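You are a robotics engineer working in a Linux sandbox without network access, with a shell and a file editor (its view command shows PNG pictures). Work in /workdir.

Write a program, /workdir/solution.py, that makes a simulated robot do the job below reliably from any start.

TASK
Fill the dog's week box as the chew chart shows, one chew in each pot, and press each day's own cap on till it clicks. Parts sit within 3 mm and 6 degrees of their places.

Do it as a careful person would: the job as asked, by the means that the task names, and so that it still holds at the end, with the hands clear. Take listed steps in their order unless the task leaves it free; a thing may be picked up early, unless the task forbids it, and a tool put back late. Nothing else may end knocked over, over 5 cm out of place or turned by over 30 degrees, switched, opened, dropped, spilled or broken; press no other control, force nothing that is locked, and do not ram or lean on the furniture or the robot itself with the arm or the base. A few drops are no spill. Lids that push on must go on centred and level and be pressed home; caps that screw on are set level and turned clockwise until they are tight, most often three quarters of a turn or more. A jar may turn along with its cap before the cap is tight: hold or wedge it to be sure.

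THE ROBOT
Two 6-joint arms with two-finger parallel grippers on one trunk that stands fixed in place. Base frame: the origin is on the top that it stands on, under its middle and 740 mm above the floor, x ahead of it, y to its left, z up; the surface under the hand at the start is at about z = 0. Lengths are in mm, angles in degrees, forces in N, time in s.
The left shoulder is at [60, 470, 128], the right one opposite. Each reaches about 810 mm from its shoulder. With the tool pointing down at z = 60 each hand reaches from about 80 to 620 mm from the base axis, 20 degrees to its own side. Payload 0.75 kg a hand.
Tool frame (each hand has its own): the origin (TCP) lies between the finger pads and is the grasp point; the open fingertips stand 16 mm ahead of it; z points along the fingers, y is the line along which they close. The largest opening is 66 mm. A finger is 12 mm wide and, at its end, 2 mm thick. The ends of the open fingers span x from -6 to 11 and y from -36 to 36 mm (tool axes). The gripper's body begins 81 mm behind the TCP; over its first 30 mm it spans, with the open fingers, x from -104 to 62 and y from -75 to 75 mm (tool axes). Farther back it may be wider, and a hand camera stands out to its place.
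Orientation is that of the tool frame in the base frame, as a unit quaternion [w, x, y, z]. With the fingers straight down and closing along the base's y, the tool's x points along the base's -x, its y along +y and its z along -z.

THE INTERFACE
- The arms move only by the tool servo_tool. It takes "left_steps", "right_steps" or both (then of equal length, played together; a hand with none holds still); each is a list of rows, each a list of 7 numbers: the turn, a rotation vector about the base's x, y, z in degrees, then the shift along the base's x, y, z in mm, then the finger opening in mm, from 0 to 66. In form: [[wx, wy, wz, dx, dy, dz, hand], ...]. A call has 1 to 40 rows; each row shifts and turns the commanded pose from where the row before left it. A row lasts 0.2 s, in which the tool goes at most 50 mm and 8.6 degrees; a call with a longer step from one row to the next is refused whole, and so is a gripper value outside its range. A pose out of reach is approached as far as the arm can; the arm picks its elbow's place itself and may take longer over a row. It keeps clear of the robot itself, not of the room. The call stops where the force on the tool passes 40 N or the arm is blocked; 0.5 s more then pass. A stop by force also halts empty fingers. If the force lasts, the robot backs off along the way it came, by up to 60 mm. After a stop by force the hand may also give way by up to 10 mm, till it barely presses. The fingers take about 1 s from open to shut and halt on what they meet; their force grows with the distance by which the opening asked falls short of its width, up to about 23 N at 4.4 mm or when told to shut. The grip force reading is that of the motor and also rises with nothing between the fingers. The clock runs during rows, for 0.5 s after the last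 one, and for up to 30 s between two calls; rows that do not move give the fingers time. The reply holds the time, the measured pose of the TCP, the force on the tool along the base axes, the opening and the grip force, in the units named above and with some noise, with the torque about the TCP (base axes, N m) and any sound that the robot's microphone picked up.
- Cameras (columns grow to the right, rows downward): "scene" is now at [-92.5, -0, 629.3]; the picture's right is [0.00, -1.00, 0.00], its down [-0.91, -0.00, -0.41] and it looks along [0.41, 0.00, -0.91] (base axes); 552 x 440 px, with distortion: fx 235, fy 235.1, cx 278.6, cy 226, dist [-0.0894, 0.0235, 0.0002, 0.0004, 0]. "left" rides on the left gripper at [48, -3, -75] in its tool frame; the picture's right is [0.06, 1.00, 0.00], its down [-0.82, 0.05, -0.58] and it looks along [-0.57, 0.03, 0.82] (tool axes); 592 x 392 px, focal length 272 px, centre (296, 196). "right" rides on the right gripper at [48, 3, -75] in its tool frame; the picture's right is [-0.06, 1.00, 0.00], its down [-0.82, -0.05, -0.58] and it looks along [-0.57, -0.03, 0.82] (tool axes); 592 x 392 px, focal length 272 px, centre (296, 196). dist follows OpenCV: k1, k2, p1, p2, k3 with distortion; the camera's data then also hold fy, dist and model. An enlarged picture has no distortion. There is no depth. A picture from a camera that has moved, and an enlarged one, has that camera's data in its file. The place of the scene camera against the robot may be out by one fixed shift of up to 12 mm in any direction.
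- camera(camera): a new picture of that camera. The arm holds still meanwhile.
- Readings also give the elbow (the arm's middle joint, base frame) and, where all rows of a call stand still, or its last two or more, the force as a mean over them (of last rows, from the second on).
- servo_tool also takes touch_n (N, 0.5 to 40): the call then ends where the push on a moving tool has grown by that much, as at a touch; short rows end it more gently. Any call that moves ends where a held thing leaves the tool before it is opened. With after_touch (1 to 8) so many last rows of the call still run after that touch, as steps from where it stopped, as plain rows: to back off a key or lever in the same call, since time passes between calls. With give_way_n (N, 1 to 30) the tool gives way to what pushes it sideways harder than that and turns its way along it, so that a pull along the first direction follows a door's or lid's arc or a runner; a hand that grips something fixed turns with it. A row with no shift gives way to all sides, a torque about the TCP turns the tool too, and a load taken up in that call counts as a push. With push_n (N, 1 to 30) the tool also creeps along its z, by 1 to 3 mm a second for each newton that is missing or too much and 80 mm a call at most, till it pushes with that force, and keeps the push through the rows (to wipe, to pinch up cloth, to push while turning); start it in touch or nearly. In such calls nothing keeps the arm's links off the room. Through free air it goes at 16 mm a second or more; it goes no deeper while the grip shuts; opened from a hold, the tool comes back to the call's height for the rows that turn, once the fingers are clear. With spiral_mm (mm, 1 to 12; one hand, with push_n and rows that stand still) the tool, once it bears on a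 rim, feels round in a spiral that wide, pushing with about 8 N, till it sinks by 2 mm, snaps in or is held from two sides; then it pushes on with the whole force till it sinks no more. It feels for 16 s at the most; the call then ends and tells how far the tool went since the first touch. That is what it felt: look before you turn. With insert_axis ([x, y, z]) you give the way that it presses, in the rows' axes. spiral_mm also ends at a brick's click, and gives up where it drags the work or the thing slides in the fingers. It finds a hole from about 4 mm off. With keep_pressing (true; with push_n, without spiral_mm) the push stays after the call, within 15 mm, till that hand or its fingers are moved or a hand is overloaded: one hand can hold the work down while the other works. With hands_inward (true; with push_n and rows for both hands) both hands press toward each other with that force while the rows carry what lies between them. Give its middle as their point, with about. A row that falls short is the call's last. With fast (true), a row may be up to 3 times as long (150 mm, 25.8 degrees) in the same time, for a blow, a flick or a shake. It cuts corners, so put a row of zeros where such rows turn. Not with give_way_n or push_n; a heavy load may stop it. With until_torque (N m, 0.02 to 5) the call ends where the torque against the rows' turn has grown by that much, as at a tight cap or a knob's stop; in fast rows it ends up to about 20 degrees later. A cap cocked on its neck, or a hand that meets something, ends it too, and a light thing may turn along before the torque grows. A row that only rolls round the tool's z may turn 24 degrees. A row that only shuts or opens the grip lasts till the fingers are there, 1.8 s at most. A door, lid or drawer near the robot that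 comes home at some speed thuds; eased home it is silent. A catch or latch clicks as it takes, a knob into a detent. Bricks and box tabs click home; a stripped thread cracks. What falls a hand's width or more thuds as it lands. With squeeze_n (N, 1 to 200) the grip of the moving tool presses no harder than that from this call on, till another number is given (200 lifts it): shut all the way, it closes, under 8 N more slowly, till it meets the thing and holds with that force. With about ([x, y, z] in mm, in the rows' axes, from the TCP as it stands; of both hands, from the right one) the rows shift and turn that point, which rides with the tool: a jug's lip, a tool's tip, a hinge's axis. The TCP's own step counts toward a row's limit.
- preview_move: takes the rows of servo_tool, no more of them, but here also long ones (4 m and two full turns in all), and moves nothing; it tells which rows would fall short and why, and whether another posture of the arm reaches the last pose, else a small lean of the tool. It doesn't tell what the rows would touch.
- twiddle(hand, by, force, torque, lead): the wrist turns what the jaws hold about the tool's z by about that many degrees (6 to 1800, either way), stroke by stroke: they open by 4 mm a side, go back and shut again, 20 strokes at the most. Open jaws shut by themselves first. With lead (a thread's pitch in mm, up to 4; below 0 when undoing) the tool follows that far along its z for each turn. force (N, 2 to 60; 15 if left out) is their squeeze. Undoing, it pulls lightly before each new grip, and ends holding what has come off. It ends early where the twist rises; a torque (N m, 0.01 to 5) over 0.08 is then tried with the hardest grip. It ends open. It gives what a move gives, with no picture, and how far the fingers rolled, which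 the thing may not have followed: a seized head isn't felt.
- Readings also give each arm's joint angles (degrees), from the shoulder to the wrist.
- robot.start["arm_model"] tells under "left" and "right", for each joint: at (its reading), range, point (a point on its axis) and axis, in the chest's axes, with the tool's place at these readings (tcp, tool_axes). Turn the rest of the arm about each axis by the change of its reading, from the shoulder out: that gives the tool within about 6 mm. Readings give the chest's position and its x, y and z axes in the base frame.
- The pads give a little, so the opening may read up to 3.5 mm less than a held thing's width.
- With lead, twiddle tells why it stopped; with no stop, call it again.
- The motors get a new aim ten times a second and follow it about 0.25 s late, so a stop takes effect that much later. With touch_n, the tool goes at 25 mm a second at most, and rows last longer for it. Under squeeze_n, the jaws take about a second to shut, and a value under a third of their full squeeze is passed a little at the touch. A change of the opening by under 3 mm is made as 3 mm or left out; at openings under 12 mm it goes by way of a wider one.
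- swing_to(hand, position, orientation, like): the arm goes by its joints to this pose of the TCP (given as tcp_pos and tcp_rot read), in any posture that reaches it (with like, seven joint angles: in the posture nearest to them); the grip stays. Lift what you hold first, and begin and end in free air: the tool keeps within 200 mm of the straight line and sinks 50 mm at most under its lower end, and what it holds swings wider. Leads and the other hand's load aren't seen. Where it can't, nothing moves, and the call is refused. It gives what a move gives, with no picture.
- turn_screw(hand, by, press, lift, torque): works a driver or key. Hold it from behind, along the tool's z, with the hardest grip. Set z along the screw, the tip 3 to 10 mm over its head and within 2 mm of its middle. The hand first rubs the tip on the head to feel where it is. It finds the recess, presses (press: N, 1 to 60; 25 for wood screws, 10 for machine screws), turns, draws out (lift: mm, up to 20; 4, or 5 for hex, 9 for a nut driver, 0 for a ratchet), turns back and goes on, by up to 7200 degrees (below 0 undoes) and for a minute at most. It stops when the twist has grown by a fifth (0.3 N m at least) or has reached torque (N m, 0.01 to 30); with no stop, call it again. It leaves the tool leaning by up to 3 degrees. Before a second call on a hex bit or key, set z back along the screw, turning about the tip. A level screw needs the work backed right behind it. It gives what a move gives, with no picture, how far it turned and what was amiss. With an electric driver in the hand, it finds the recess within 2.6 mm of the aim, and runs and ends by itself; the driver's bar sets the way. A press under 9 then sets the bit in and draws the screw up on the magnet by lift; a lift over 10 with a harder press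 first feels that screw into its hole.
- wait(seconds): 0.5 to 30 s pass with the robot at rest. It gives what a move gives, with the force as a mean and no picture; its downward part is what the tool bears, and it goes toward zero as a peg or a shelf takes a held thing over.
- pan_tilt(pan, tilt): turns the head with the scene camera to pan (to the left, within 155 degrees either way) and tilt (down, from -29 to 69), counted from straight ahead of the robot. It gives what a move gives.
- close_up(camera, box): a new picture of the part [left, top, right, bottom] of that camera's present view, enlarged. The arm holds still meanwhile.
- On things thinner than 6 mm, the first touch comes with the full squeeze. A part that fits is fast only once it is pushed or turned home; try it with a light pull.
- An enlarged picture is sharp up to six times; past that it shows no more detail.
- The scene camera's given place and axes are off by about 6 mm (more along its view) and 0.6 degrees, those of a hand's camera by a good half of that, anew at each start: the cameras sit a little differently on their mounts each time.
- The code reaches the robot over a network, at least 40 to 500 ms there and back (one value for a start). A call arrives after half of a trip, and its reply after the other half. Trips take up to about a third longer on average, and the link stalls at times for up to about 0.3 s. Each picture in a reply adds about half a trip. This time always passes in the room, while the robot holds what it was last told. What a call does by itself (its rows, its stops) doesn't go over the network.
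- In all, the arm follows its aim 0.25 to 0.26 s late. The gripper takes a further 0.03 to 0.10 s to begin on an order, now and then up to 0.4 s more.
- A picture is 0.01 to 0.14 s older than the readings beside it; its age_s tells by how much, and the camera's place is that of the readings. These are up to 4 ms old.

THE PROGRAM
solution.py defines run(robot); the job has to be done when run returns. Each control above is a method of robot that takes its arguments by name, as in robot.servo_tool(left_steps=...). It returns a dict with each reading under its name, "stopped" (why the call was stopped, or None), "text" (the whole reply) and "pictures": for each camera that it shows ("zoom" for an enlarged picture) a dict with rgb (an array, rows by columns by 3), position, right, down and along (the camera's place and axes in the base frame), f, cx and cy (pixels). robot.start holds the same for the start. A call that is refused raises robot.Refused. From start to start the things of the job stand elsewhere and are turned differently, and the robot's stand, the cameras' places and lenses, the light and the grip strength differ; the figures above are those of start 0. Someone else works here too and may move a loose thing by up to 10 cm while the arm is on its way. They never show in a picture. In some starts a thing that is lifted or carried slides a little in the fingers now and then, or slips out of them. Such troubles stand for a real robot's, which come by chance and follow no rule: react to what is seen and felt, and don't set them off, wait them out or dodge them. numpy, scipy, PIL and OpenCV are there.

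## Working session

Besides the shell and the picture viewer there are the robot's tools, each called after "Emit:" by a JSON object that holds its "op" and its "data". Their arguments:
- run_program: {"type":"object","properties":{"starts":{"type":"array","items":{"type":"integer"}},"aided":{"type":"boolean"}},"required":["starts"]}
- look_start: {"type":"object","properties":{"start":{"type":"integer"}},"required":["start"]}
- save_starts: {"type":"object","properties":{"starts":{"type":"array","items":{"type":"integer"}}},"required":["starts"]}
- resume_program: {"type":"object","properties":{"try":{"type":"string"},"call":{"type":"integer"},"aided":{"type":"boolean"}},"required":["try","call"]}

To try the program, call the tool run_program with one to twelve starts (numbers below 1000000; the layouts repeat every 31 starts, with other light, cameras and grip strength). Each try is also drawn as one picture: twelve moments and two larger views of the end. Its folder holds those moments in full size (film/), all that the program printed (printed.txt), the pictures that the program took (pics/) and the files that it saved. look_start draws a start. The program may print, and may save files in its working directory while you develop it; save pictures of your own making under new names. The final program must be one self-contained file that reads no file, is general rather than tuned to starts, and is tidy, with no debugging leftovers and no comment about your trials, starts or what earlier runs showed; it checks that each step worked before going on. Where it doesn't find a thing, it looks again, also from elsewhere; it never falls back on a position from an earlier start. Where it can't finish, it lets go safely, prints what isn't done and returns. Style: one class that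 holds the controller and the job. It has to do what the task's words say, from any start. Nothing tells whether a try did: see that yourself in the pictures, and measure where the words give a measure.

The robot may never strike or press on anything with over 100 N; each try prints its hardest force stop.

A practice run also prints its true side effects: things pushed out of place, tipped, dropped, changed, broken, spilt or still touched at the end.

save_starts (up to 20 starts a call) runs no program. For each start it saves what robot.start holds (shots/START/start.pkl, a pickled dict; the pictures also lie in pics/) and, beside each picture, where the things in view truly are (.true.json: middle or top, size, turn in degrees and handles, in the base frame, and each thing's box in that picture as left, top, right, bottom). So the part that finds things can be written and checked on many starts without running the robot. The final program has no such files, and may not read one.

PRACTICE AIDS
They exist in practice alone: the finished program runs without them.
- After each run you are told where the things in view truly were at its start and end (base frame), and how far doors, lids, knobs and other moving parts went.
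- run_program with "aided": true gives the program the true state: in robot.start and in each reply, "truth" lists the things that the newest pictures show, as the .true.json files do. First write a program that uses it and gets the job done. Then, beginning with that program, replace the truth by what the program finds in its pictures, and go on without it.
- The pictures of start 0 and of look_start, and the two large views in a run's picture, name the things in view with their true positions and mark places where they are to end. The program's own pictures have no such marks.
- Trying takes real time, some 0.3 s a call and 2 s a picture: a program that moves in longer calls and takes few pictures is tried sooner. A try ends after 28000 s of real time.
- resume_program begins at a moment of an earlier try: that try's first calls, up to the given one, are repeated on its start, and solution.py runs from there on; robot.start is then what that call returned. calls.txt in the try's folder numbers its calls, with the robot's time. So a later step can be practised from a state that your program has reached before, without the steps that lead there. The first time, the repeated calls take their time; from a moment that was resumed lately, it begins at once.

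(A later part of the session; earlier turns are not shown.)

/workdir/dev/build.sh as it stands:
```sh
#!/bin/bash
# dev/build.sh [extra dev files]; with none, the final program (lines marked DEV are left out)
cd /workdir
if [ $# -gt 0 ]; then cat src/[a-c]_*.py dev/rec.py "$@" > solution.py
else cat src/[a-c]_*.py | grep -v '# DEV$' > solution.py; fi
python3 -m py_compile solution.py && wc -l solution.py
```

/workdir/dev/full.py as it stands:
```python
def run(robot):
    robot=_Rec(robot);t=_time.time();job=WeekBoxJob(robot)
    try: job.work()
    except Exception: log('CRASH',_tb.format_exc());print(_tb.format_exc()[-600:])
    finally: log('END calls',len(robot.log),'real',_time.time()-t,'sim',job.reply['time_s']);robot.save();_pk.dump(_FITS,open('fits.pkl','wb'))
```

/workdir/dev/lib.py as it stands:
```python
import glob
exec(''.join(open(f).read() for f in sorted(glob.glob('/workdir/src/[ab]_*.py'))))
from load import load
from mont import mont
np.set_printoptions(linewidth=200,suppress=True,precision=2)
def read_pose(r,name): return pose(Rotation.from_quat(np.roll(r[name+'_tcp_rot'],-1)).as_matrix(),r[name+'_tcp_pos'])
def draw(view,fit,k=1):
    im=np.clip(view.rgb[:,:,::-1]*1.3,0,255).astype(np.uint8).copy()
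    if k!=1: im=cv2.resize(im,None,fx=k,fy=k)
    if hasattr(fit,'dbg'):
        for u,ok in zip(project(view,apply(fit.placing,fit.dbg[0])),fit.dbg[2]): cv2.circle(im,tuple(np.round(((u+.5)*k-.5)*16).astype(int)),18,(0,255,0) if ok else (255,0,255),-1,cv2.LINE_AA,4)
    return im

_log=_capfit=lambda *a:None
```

```bash
cd /workdir && sed -n 301,590p src/c_job.py
```

```text
            thing.pose[2, 3] = max(thing.pose[2, 3] - 1, CAP_RADIUS * np.sin(tilt_of(thing.pose)))
            _log('tilted', thing.pose[:3, 3], tilt_of(thing.pose) / DEG, fit.score)  # DEV
        return fit.found

    def locate_held(self, arm, view):
        """Fit the held thing in a hand's view; this refines how it sits between the fingers."""
        if arm.held.kind == "cap":
            fit = fit_cap(view, arm.held.colour, inv(arm.mount) @ between_fingers(arm.grasp), (3.5, 0.8, 3.5), (1.2, 4))
            fit = fit if fit.found else find_cap(view, arm.held.colour, fit.placing)
            arm.grasp = arm.mount @ fit.placing if fit.found else arm.grasp
            return fit.found
        expected, parts = inv(arm.mount) @ arm.grasp, self.parts(arm.held)
        spread = np.diag(np.r_[2, 2, 1.5, 1.5 * DEG, 1.5 * DEG, 5 * DEG] ** 2)
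        fit = fit_outline(view, parts, expected, expected, spread, view.covers, (10, 6, 4, 3))
        if fit.share < 0.7:
            slid = best_shift(view, parts, expected, view.covers, 10, (0,))
            again = fit_outline(view, parts, slid, expected, spread * 9, view.covers, (16, 10, 6, 4, 3))
            fit = again if again.share > fit.share + 0.1 else fit
        if fit.share > 0.5:
            arm.grasp = arm.mount @ fit.placing
        return fit.share > 0.5

    def holds(self, arm):
        least, most = HOLDS[arm.held.kind].widths
        return least < arm.width < most

    def look(self, arm, thing, reach=0.0, enlarged=False):
        """Find a thing, and what the hand holds, in a new picture from the hand."""
        view = self.hand_view(arm, ring(32 if thing.kind == "cap" else 21, 8, 12) + thing.pose[:3, 3] if enlarged else None)
        if arm.held:
            require(self.holds(arm), f"the {arm.held.name} has left the fingers")
            require(self.locate_held(arm, view) or arm.held.kind == "chew", f"the {arm.held.name} sits askew in the fingers")
        standing = thing.kind != "cap" or thing.pose[2, 3] <= DISH_FLOOR and tilt_of(thing.pose) < DEG
        found = standing and (self.locate(arm, thing, view, reach) or reach < 10 and self.locate(arm, thing, view, 10))
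        arm.sighted = found or thing.kind == "cap" and self.locate_tilted(thing, view)
        require(arm.sighted, f"the {thing.name} is not where it was")
        return view

    def chew_in_pot(self, view, day):
        return chew_shown(view, apply(self.box.pose, np.vstack([ring(r, 29, 12, pot_middle(day)) for r in (2, 5, 8)])))

    def cap_is_seated(self, view, day):
        """Whether the day's cap lies level and centred on its pot."""
        expected = inv(view.pose) @ self.box.pose @ pose(place=pot_middle(day, CAP_SEAT + 2))
        fit = fit_cap(view, DAYS[day], expected, (3.5, 3.5, 3), (4, 4))
        fit = fit if fit.found else find_cap(view, DAYS[day], expected)
        require(fit.found, f"the {DAYS[day]} cap is not on its pot")
        off = inv(expected) @ fit.placing
        _log('seat', day, off[:3, 3], tilt_of(off) / DEG, fit.found)  # DEV
        return np.hypot(*off[:2, 3]) < 2.2 and off[2, 3] < 4 and tilt_of(off) < 5 * DEG

    # ------------------------------------------------------------ seeing with the scene camera

    def scene_view(self, pan):
        if pan != self.pan:
            self.note(self.robot.pan_tilt(pan=pan, tilt=60))
            self.pan, self.bare_box = pan, None
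        tiles = [self.robot.close_up(camera="scene", box=[left, top, left + 240, top + 200])["pictures"]["zoom"]
                 for top in (16, 200) for left in (0, 156, 312)]
        picture = join_tiles(tiles)
        return make_view(picture, white_balance(picture))

    def survey(self):
        """Find the box, the chart, the dish and the loose caps and chews, with both arms out of the way."""
        for arm in self.arms:
            self.park(arm)
        for pan in (0, 25, -25):
            view = self.scene_view(pan)
            box = find_box(view, self.capped, self.box and self.box.pose)
            if box is not None:
                view.pose[2, 3] -= box[2, 3]
                box = level_pose(box)
            chart = find_chart(view)
            self.chart = self.chart if chart is None else chart
            if chart is not None:
                self.menu = [known or read for known, read in zip(self.menu, read_chart(view, chart))]
            if box is not None and all(self.menu):
                break
        require(box is not None, "the week box is not to be seen")
        require(self.chart is not None, "the chew chart is not to be seen")
        self.box = make_thing("box", "wood", box)
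        self.capped = {day for day in range(7) if self.cap_on_pot(view, day)}
        self.occupied = {day for day in set(range(7)) - self.capped if self.chew_in_pot(view, day)}
        above = self.table_top(view)
        dish = find_dish(above)
        self.dish = self.dish if dish is None else dish
        self.loose = []
        self.collect(above)
        self.capped |= {day for day in self.clicked if DAYS[day] in self.missing()}
        self.clicked &= self.capped
        on_box = from_above(view, box @ pose(place=(0, 0, 28)), np.array(BOARD_HALF) + 30, [])
        if not self.missing():
            self.bare_box = on_box
        elif self.bare_box:
            self.collect(news(on_box, self.bare_box))
        _surveyed(self, view)  # DEV

    def table_top(self, view):
        """A view laid on the table, without the box and the chart."""
        box = np.vstack([points for points, _ in box_parts(np.zeros(3), self.capped)]) * (1.02, 1.08, 1)
        covers = [apply(self.box.pose, box), apply(self.chart, chart_parts()[0][0])]
        return on_mat(from_above(view, pose(place=(360, -20, 10)), (400, 640),
                                 [apply(inv(view.pose), points) for points in covers] + view.covers))

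    def missing(self):
        """How many things of each colour are still needed and have not been found."""
        wanted = Counter(DAYS[day] for day in range(7) if day not in self.capped)
        wanted.update(self.menu[day] for day in range(7) if day not in self.filled and self.menu[day])
        return wanted - Counter(thing.colour for thing in self.loose)

    def collect(self, above):
        """Add the missing things that a view from above shows to the loose ones."""
        for colour, count in sorted(self.missing().items(), key=lambda item: (item[0] in CHEWS, item[0] == "joint")):
            kind = "chew" if colour in CHEWS else "cap"
            spots = [spot for spot in find_spots(above, colour) if not self.explained(spot, kind)]
            self.loose += [make_thing(kind, colour, pose(place=(*spot[:2], self.floor(spot, kind)))) for spot in spots[:count]]

    def search(self, colour):
        """Look for a missing thing from the hands, one part of the table after the other."""
        for arm in self.arms:
            self.park(self.arms[arm is self.arms[0]])
            for bearing in np.array([-10, -50, -85]) * arm.side * DEG:
                ways = self.stances(arm, arm.shoulder + rot_z(bearing) @ (340, 0, 40), arm.width, self.obstacles(arm))
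                if ways and colour in self.missing():
                    self.travel(arm, best_of(ways))
                    self.collect(self.table_top(self.hand_view(arm)))

    def cap_on_pot(self, view, day):
        top = np.vstack([ring(r, CAP_SEAT + HEIGHT, 16, pot_middle(day)) for r in (12, 16)])
        tints = sample(view.tints, project(view, apply(inv(view.pose) @ self.box.pose, top))[None])[0]
        return likeness(tints, DAYS[day]).mean() > 0.45

    def explained(self, spot, kind):
        """Whether a spot of colour belongs to a thing already found, or is a chew in a pot."""
        places = [(thing.pose[:3, 3], 30 if thing.kind == "cap" else 14) for thing in self.loose]
        places += [(apply(self.box.pose, pot_middle(day)), POT_BORE) for day in range(7) if kind == "chew"]
        return any(np.hypot(*(spot - place)[:2]) < reach for place, reach in places)

    def on_dish(self, place):
        return self.dish is not None and (np.abs(apply(inv(self.dish), place)[:2]) < DISH_HALF).all()

    def floor(self, place, kind):
        """The height at which a thing's foot is to be expected at this place."""
        if (np.abs(apply(inv(self.box.pose), place)[:2]) < np.array(BOARD_HALF) + (10 if kind == "cap" else 2)).all():
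            return CAP_SEAT + 4 if kind == "cap" else BOARD_TOP
        return DISH_FLOOR if self.on_dish(place) else 0.0

    # ------------------------------------------------------------ planning

    def obstacles(self, arm, target=None, pot=None):
        """All that the hand has to keep off when it works on the target thing or on a day's pot."""
        shift = np.r_[arm.offsets[6:], 0]
        found = [post(shift, 53, 25, 4), post(shift - (20, 0, 0), 28, 600, 8), post(shift, 2000, -8, 1)]
        for other in self.arms:
            found += [post(other.shoulder + shift, 108, 20, 4), post(other.shoulder + shift, 72, 170, 8)]
        if self.chart is not None:
            slope, half = 1 / np.tan(CHART_LEAN), (CHART_SIZE[0] / 2, CHART_DEPTH / 2)
            found.append(block(self.chart @ pose(place=(0, half[1], 0)), half, 5, 2 + half[1] * slope, 8, slope))
        return np.array(found + self.low_things(target, pot))

    def low_things(self, target=None, pot=None):
        found = [post(thing.pose[:3, 3], CAP_RADIUS if thing.kind == "cap" else 10, thing.pose[2, 3] + HEIGHT, 3)
                 for thing in self.loose if thing is not target]
        if target and self.on_dish(target.pose[:3, 3]):
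            for way in np.array([(1, 0), (-1, 0), (0, 1), (0, -1)]):
                rim = self.dish @ pose(place=(*way * (np.array(DISH_HALF) - 2.5), 0))
                found.append(block(rim, np.where(way, 2.5, DISH_HALF), 2, DISH_TOP, 2))
        elif self.dish is not None:
            found.append(block(self.dish, DISH_HALF, 10, DISH_TOP, 3))
        if self.box:
            found.append(block(self.box.pose, BOARD_HALF, 4, BOARD_TOP, 3))
            found += [post(apply(self.box.pose, pot_middle(day)), *((CAP_RADIUS, 45) if day in self.capped else (POT_RADIUS, POT_TOP)), 2)
                      for day in range(7) if day != pot]
        return found

    def effort(self, arm, stance, opening, obstacles):
        """How near a stance comes to obstacles and to the ends of the joints' ranges."""
        tool = stance_pose(stance)
        q = self.joints(arm, tool)
        strain = np.exp(np.minimum(np.maximum(JOINT_RANGE[0] - q, q - JOINT_RANGE[1]) / JOINT_MARGIN, 5)).sum()
        if strain > 3:
            return TOO_TIGHT * strain
        room = np.maximum(*gaps(apply(tool, hand_points(round(opening))), obstacles)).min(1) / obstacles[:, 8]
        return TOO_TIGHT * (strain + np.exp(-max(room.min(), -5)))

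    def stances(self, arm, place, opening, obstacles, yaws=YAWS, leans=LEANS):
        """For each lean that works, the cost and stance of the best way to have the grip point at a place."""
        bearing, best = np.arctan2(*(place - arm.shoulder)[1::-1]), {}
        failed_yaws = np.array([stance[3] for stance in arm.failures if np.hypot(*(stance[:2] - place[:2])) < 25])
        for lean in leans:
            for roll in wrap(np.asarray(yaws) - bearing):
                stance = np.r_[place, bearing + roll, lean]
                effort = self.effort(arm, stance, opening, obstacles)
                if effort < TOO_TIGHT:
                    effort = max(effort, self.effort(arm, at_height(stance, CARRY_HEIGHT), opening, obstacles))
                shunned = (0.3 + 0.7 * (np.abs(wrap(failed_yaws - stance[3])) < 40 * DEG)).sum()
                cost = effort + shunned + (lean / (24 * DEG)) ** 2 + 0.15 * roll ** 2
                if effort < TOO_TIGHT and cost < best.get(lean, (np.inf,))[0]:
                    best[lean] = (cost, stance)
        return best

    def grips(self, arm, thing, place=None, **choices):
        """The ways to hold a thing, where it stands or with its foot at another place."""
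        hold = HOLDS[thing.kind]
        point = apply(thing.pose if place is None else pose(place=place), (0, 0, hold.height))
        return self.stances(arm, point, hold.opening, self.obstacles(arm, thing), **choices)

    def pot_stances(self, arm, day, z, opening, thing=None):
        place = apply(self.box.pose, pot_middle(day, z))
        return self.stances(arm, place, opening, self.obstacles(arm, thing, day), YAWS + yaw_of(self.box.pose))

    def cheapest(self, picks, puts):
        """The best carry, given each arm's ways to pick a thing and to put it: cost, arm and both stances."""
        carries = [(pick[lean][0] + put[lean][0], arm, pick[lean][1], put[lean][1])
                   for arm, pick, put in zip(self.arms, picks, puts) for lean in pick if lean in put]
        return min(carries, key=lambda carry: carry[0], default=(np.inf, None, None, None))

    def free_spots(self, near, count):
        """Places on the bare mat with room round them, spread out and the nearest first."""
        grid = np.array([(x, y, 0.0) for x in range(120, 481, 20) for y in range(-400, 401, 20)])
        room = gaps(grid, np.delete(self.obstacles(self.arms[0]), 2, 0))[0].min(0)
        spots = []
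        for spot in grid[np.argsort(np.linalg.norm(grid - near, axis=1) - 4 * np.minimum(room, 70))]:
            if len(spots) < count and room[(grid == spot).all(1)] > 48 and all(np.linalg.norm(spot - other) > 55 for other in spots):
                spots.append(spot)
        return spots

    def plan(self, things, day):
        """Which of these things to take toward the day's pot, and how: straight there or first to the mat."""
        hold = HOLDS[things[0].kind]
        puts = [self.pot_stances(arm, day, CAP_SEAT + 1 + hold.height, hold.opening - 8, things[0]) for arm in self.arms]
        picks = [[self.grips(arm, thing) for arm in self.arms] for thing in things]
        plans = [(*self.cheapest(pick, puts), thing, True) for thing, pick in zip(things, picks)]
        if min(plan[0] for plan in plans) > 3:
            for spot in self.free_spots((250, 0, 0), 12):
                there = [self.grips(arm, things[0], spot, yaws=YAWS[::2]) for arm in self.arms]
                onward = 3 + self.cheapest(there, puts)[0]
                for thing, pick in zip(things, picks):
                    cost, *carry = self.cheapest(pick, there)
                    plans.append((cost + onward, *carry, thing, False))
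        best = min(plans, key=lambda plan: plan[0])
        _log('plan', day, things[0].name, best[0], best[1] and best[1].name, best[2], best[3], best[5])  # DEV
        require(np.isfinite(best[0]), f"no hand can take the {things[0].name} to its pot")
        return best[1:]

    def route(self, arm, goal, day=None):
        """Stances on a clear way to the goal that takes a held thing over the bare mat where it can."""
        def unwound(stance):
            bearing = np.arctan2(*(stance[:3] - arm.shoulder)[1::-1])
            return np.r_[stance[:3], bearing + wrap(stance[3] - bearing), stance[4]]

        def spaced(corners):
            pace = 24 if arm.held else 36
            legs = [np.linspace(first, last, int(max(np.linalg.norm((last - first)[:3]) / pace,
                                                     np.linalg.norm((last - first)[3:]) / (7 * DEG))) + 2)[1:]
                    for first, last in zip(corners, corners[1:])]
            return np.vstack(legs)

        start, goal = unwound(stance_of(self.tool(arm))), unwound(goal)
        ends = [[goal]] + [[goal + np.r_[side * self.box.pose[:3, 1], 0, 0], goal] for side in (-65, 55) if day is not None]
        stops = [[]]
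        for bearing in np.arange(-100, 41, 20) * arm.side * DEG:
            for radius in (270, 360, 450):
                place = arm.shoulder[:2] + rot_z(bearing)[:2, 0] * radius
                stops += [[np.r_[place, (start[2] + goal[2]) / 2, yaw, 0]] for yaw in (start[3], (start[3] + goal[3]) / 2, goal[3])]
        obstacles, below = self.obstacles(arm, arm.held), np.array(self.low_things(arm.held))
        paths = [spaced([start, *stop, *end]) for stop in stops for end in ends]
        costs = [0.1 * len(path) + (0.4 * (gaps(path, below)[0].min(0) < 15).sum() if arm.held else 0) for path in paths]
        opening = max(arm.width, arm.opening)
        least = max(self.effort(arm, stance, opening, obstacles) for stance in (start, goal))
        best = (np.inf, None)
        for number in np.argsort(costs):
            if costs[number] + 2 * least >= best[0] - 0.2:
                break
            worst = least
            for stance in paths[number]:
                worst = max(worst, self.effort(arm, stance, opening, obstacles))
                if costs[number] + 2 * worst >= best[0] or worst > max(TOO_TIGHT, least + 1):
                    break
            else:
                best = (costs[number] + 2 * worst, paths[number])
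        require(best[1] is not None, f"the {arm.name} hand has no clear way")
        _log('route', len(best[1]), 'cost %.1f least %.1f' % (best[0], least))  # DEV
        return best[1]

    def travel(self, arm, goal, day=None):
        path = [self.joints(arm, stance_pose(stance)) for stance in self.route(arm, goal, day)]
        before = ([arm.q] + path)[-2]
        self.follow(arm, path[:-1] + [before + share * (path[-1] - before) for share in (0.6, 0.9, 1)])
```

```bash
cd /workdir && sed -n 591,870p src/c_job.py
```

```text
    def park(self, arm):
        if not arm.parked:
            self.rise(arm, LOOK_HEIGHT)
            outward = arm.side * 30 * DEG
            arm.opening = HOLDS["cap"].opening
            self.travel(arm, np.r_[arm.shoulder + rot_z(outward) @ (240, 0, 62), outward, 0])
            if not arm.finger_shifts:
                self.hand_view(arm)
            arm.parked = True

    def approach(self, arm, stance, thing):
        """Bring the empty hand over a stance and find the thing from there."""
        self.park(self.arms[arm is self.arms[0]])

        def hang_back(z):
            return at_height(stance, z) - np.r_[rot_z(stance[3])[:, 0] * max(stance[4], 0) * (z - stance[2]) / 2, 0, 0]
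        if not arm.sighted:
            self.travel(arm, hang_back(LOOK_HEIGHT + 25))
            self.sight(arm)
        self.travel(arm, hang_back(LOOK_HEIGHT if thing.kind == "cap" else CARRY_HEIGHT))
        return self.look(arm, thing, 20)

    # ------------------------------------------------------------ handling things

    def pick(self, arm, thing, stance):
        hold = HOLDS[thing.kind]
        arm.opening = hold.opening
        self.approach(arm, stance, thing)

        def over(height):
            return np.r_[apply(thing.pose, (0, 0, hold.height)) + (0, 0, height), stance[3:]]
        clear = 26 if thing.pose[2, 3] <= DISH_FLOOR else 34
        self.move(arm, self.joints(arm, stance_pose(over(clear))))
        self.look(arm, thing, 4, enlarged=True)
        ways = (self.grips(arm, thing, yaws=square_yaws(thing), leans=stance[4:])
                or self.grips(arm, thing, yaws=stance[3:4], leans=stance[4:]) or self.grips(arm, thing))
        require(ways, f"there is no room for the fingers beside the {thing.name}")
        planned, stance = stance, best_of(ways)
        turn = np.abs(wrap(stance[3:] - planned[3:])).max()
        if turn > 50 * DEG:
            self.rise(arm, CARRY_HEIGHT)
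            self.travel(arm, at_height(stance, CARRY_HEIGHT))
        if turn > DEG:
            self.move(arm, self.joints(arm, stance_pose(over(clear - 6))))
            self.look(arm, thing, 4, enlarged=True)
        self.hover(arm, stance_pose(over(0)), 8)
        self.line_up(arm, lambda: GRIP, lambda: over(0)[:3], 1.2)
        self.lower(arm, GRIP, over(0)[2])
        _log('at grip', apply(inv(self.tool(arm)), over(0)[:3]) - GRIP)  # DEV
        self.grip(arm, 0, squeeze_n=hold.squeeze)
        arm.held, arm.grasp = thing, inv(self.tool(arm)) @ thing.pose
        if thing.kind == "cap":
            arm.grasp = between_fingers(arm.grasp)
        arm.grasp[1, 3] = 0
        require(self.holds(arm), f"the fingers missed the {thing.name}")
        self.rise(arm, CARRY_HEIGHT)
        require(self.holds(arm), f"the {thing.name} has left the fingers")
        require(tilt_of(thing.pose) < 10 * DEG, f"the {thing.name} sits askew in the fingers")

    def holding(self, arm, stance, place):
        """The tool's pose near a stance that has the held thing upright with its foot at a place."""
        axes = tool_axes(*stance[3:])
        turn = np.cross(axes @ arm.grasp[:3, 2], (0, 0, 1))
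        axes = rot(turn * min(1, 12 * DEG / (np.linalg.norm(turn) + 1e-9))) @ axes
        return pose(axes, place - axes @ arm.grasp[:3, 3])

    def release(self, arm, gap):
        """Open by a gap, but not so far that the fingers jam, and go clear above what was held."""
        self.grip(arm, arm.width + gap, squeeze_n=200)
        if arm.width < arm.opening - 1.5:
            self.grip(arm, arm.width - 3)
        arm.held = None
        self.lift(arm, 26)

    def droop(self, arm):
        """How far the held thing's lowest point lies below the middle of its foot."""
        return -(loose_shape(arm.held) @ (self.tool(arm) @ arm.grasp)[2, :3]).min()

    def let_down(self, arm, floor):
        """Lower the held thing till its lowest point is at this height, and let it go."""
        self.lower(arm, arm.grasp[:3, 3], floor + self.droop(arm), learn=False)
        self.release(arm, 14)

    def set_down(self, arm, stance):
        height = CARRY_HEIGHT + 2 * self.droop(arm)
        self.rise(arm, height)
        self.travel(arm, at_height(stance, height))
        require(self.holds(arm), f"the {arm.held.name} has left the fingers")
        self.locate_held(arm, self.hand_view(arm))
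        self.hover(arm, self.holding(arm, stance, np.r_[stance[:2], 0]), 12)
        self.let_down(arm, 0)

    def over_pot(self, arm, day, z, tolerance):
        """Line the held thing up for the shoulder to lower its foot to the height z in the pot's middle."""
        def target():
            self.look(arm, self.box)
            return apply(self.box.pose, pot_middle(day, z))
        return self.line_up(arm, lambda: arm.grasp[:3, 3], target, tolerance)

    def bring(self, arm, day, stance, z, height):
        """Carry the held thing to hover over its place at the height z in the day's pot."""
        self.travel(arm, at_height(stance, CARRY_HEIGHT), day)
        self.look(arm, self.box, 20)
        require(arm.held.kind == "chew" or abs(upright_lean(arm) - stance[4]) < 13 * DEG,
                f"the {arm.held.name} sits askew in the fingers")
        self.hover(arm, self.holding(arm, stance, apply(self.box.pose, pot_middle(day, z))), height)

    def put_in_pot(self, arm, day, stance):
        self.bring(arm, day, stance, 28, 18)
        self.over_pot(arm, day, POT_TOP, 1.5)
        self.lower(arm, arm.grasp[:3, 3], POT_TOP + 4)
        self.over_pot(arm, day, POT_TOP - 3, 1.2)
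        self.lower(arm, TIP, POT_TOP + 2.5, learn=False)
        _log('at release', apply(inv(self.box.pose) @ self.tool(arm), arm.grasp[:3, 3]) - pot_middle(day, 0))  # DEV
        self.release(arm, 5)
        self.grip(arm, HOLDS["chew"].opening)
        require(self.chew_in_pot(self.look(arm, self.box), day) == self.menu[day], f"no chew shows in {DAYS[day]}'s pot")
        self.filled.add(day)

    def put_on_pot(self, arm, day, stance):
        self.bring(arm, day, stance, 40, 10)
        self.over_pot(arm, day, 42, 1.0)
        clicks = self.clicks
        for _ in range(3):
            self.lower(arm, arm.grasp[:3, 3], 40)
            self.over_pot(arm, day, POT_TOP - 0.5, 0.6)
            self.lower(arm, arm.grasp[:3, 3], CAP_SEAT + 2.5, learn=False)
            self.look(arm, self.box)
            cap = pose(place=-pot_middle(day, 0)) @ inv(self.box.pose) @ self.tool(arm) @ arm.grasp
            _log('engaged', cap[:3, 3], tilt_of(cap) / DEG)  # DEV
            caught = cap[2, 3] < POT_TOP - 2.5 or cap[2, 3] < POT_TOP - 0.7 and np.hypot(*cap[:2, 3]) < 1.2
            if self.clicks > clicks or caught and tilt_of(cap) < 6 * DEG:
                break
        else:
            raise RuntimeError(f"the {DAYS[day]} cap does not go over its pot")
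        self.release(arm, 14)
        self.capped.add(day)
        if self.clicks > clicks:
            self.clicked.add(day)

    def visit(self, day):
        """Bring an empty hand over the day's pot; returns the arm, its stance for pressing and its view."""
        ways = [(cost + (arm.parked or abs(wrap(stance[3] - stance_of(self.tool(arm))[3])) / 2), arm, stance)
                for arm in self.arms for cost, stance in self.pot_stances(arm, day, CAP_SEAT + HEIGHT + 6, 6).values()]
        require(ways, f"no hand reaches {DAYS[day]}'s pot")
        _, arm, stance = min(ways, key=lambda way: way[0])
        arm.opening = HOLDS["cap"].opening
        return arm, stance, self.approach(arm, stance, self.box)

    def press(self, arm, day, stance):
        """Press the cap that lies on the day's pot with the shut fingertips till it clicks."""
        top = CAP_SEAT + HEIGHT + 1
        self.grip(arm, 6, squeeze_n=200)
        point, axes = TIP + (np.clip(stance[4] / DEG, -4, 4), 0, 0), tool_axes(*stance[3:])

        def target():
            self.look(arm, self.box)
            return apply(self.box.pose, pot_middle(day, top))
        self.hover(arm, pose(axes, apply(self.box.pose, pot_middle(day, top)) - axes @ point), 9)
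        self.lift(arm, -self.line_up(arm, lambda: point, target, 1.2), learn=False)
        clicks = self.clicks
        for force in range(8, 44, 4):
            self.push(arm, point, force)
            _log('push', force, apply(inv(self.box.pose) @ self.tool(arm), point) - pot_middle(day, 0), self.reply[arm.name + '_force'])  # DEV
            if self.clicks > clicks or self.reply["stopped"]:
                break
        self.relax(arm)
        self.lift(arm, 25, learn=False)
        require(self.clicks > clicks, f"the {DAYS[day]} cap does not click")
        self.clicked.add(day)

    def recover(self):
        """Set down on the mat what a hand still holds."""
        for arm in self.arms:
            if arm.held:
                self.grip(arm, 0)
                if not self.holds(arm):
                    arm.held = None
                    self.grip(arm, arm.width + 10, squeeze_n=200)
                    continue
                self.rise(arm, CARRY_HEIGHT)
                self.locate_held(arm, self.hand_view(arm))
                lean = np.clip(upright_lean(arm), LEANS[0], LEANS[-1])
                spots = self.free_spots(apply(self.tool(arm), GRIP), 8)
                ways = {number: way for number, spot in enumerate(spots)
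                        for way in self.grips(arm, arm.held, spot, leans=[lean]).values()}
                require(ways, f"there is no room to set the {arm.held.name} down")
                self.set_down(arm, best_of(ways))

    def withdraw(self, arm):
        """Put down, where it is, what could not be taken anywhere else, and take the hand away."""
        if arm.held:
            below = np.array(self.low_things(arm.held))
            beside = gaps(apply(self.tool(arm), [GRIP]), below)[0][:, 0]
            self.let_down(arm, below[beside < CAP_RADIUS, 6].max(initial=0))
        self.park(arm)

    # ------------------------------------------------------------ the job

    def fetch(self, colour, day, put):
        if not any(thing.colour == colour for thing in self.loose):
            self.search(colour)
        things = [thing for thing in self.loose if thing.colour == colour]
        require(things, f"no loose {colour} {'chew' if colour in CHEWS else 'cap'} is to be seen")
        things = [thing for thing in things if thing.pose[2, 3] > DISH_FLOOR] or things
        arm, pick, place, thing, direct = self.plan(things, day)
        self.pick(arm, thing, pick)
        if direct:
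            put(arm, day, place)
        else:
            self.set_down(arm, place)
        self.loose = [other for other in self.loose if other is not thing]

    def fill(self, day):
        chew = self.menu[day]
        require(chew, f"the chart's row for {DAYS[day]} is not to be read")
        if day in self.occupied or chew in self.missing():
            there = self.chew_in_pot(self.visit(day)[2], day)
            require(there in (None, chew), f"a {there} chew lies in {DAYS[day]}'s pot")
            if there:
                self.filled.add(day)
                return
        self.fetch(chew, day, self.put_in_pot)

    def close(self, day):
        if day not in self.capped:
            self.fetch(DAYS[day], day, self.put_on_pot)
        if day in self.capped - self.clicked:
            arm, stance, view = self.visit(day)
            if self.cap_is_seated(view, day):
                self.press(arm, day, stance)
            else:
                print(f"The {DAYS[day]} cap lies askew and is put on anew.")
                self.capped.discard(day)
                self.loose.append(make_thing("cap", DAYS[day], self.box.pose @ pose(place=pot_middle(day, CAP_SEAT + 4))))
                self.fetch(DAYS[day], day, self.put_on_pot)

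    def next_step(self, attempts):
        """All chews come first, then the caps, from the right arm outward; a step that drags on waits its turn."""
        days = sorted(range(7), key=lambda day: np.linalg.norm(apply(self.box.pose, pot_middle(day)) - self.arms[1].shoulder))
        for action, due in ((self.fill, set(days) - self.filled), (self.close, self.filled - self.clicked)):
            steps = [(action, day) for day in days if day in due and attempts[action, day] < 9]
            if steps:
                return min(steps, key=lambda step: attempts[step] // 3)
        return None

    def work(self):
        attempts = Counter()
        for _ in range(80):
            step = None
            try:
                self.recover()
                self.survey()
                step = self.next_step(attempts)
                if step is None:
                    break
                step[0](step[1])
            except (RuntimeError, self.robot.Refused) as trouble:
                print(f"Trying again: {trouble}.")
                _log('TROUBLE', trouble)  # DEV
                for arm in self.arms:
                    arm.failures += [] if arm.parked else [stance_of(self.tool(arm))]
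            attempts[step] += 1
            if attempts[None] > 8:
                break
        for arm in self.arms:
            try:
                self.withdraw(arm)
            except (RuntimeError, self.robot.Refused) as trouble:
                print(f"The {arm.name} hand stays where it is: {trouble}.")
        undone = [f"{DAYS[day]}'s {'cap' if day in self.filled else 'chew and cap'}" for day in range(7) if day not in self.clicked]
        print("Not done: " + ", ".join(undone) + "." if undone else "The week box is filled and closed.")


def run(robot):
    WeekBoxJob(robot).work()
```

```bash
cd /workdir && dev/build.sh dev/full.py && cat dev/check.py | head -70
```

```text
1623 solution.py
# check.py rundirs : end state by the truth of an aided run, troubles, and jumps of the box
import sys,re
from lib import *
for d in sys.argv[1:]:
    L=load(d,False);box=None;pots={};caps={};jumps=[]
    for n,l in enumerate(L):
        T=l[2].get('truth',[])
        for t in T:
            if t['name']=='week box':
                new=pose(rot_z(t['yaw']*DEG),[*t['centre'][:2],0])
                if box is not None and np.linalg.norm(new[:3,3]-box[:3,3])>2.5: jumps.append(f"{n}:{np.linalg.norm(new[:3,3]-box[:3,3]):.0f}")
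                box=new
        for t in T:
            if box is None or not any(x['name']=='week box' for x in T): break
            p=apply(inv(box),t['centre']);k=int(round(p[0]/46))+3
            if t['name'].endswith('chew') and 0<=k<7 and np.hypot(*(p-pot_middle(k))[:2])<9 and p[2]<26: pots[k]=t['name'][0]+('L' if t['tilt']>20 else '')
        for t in T:
            if t['name'].endswith('cap'): caps[t['name']]=(t['centre'][2],t['tilt'])
    snd=Counter(str(l[2].get('heard')) for l in L if l[2].get('heard'))
    print(d[9:],''.join(pots.get(k,'-') for k in range(7)),'caps',set(caps.values()),dict(snd),'box',jumps,[re.sub(r'TROUBLE the ','',l.strip())[:28] for l in open(d+'/dev.txt') if 'TROUBLE' in l])
```

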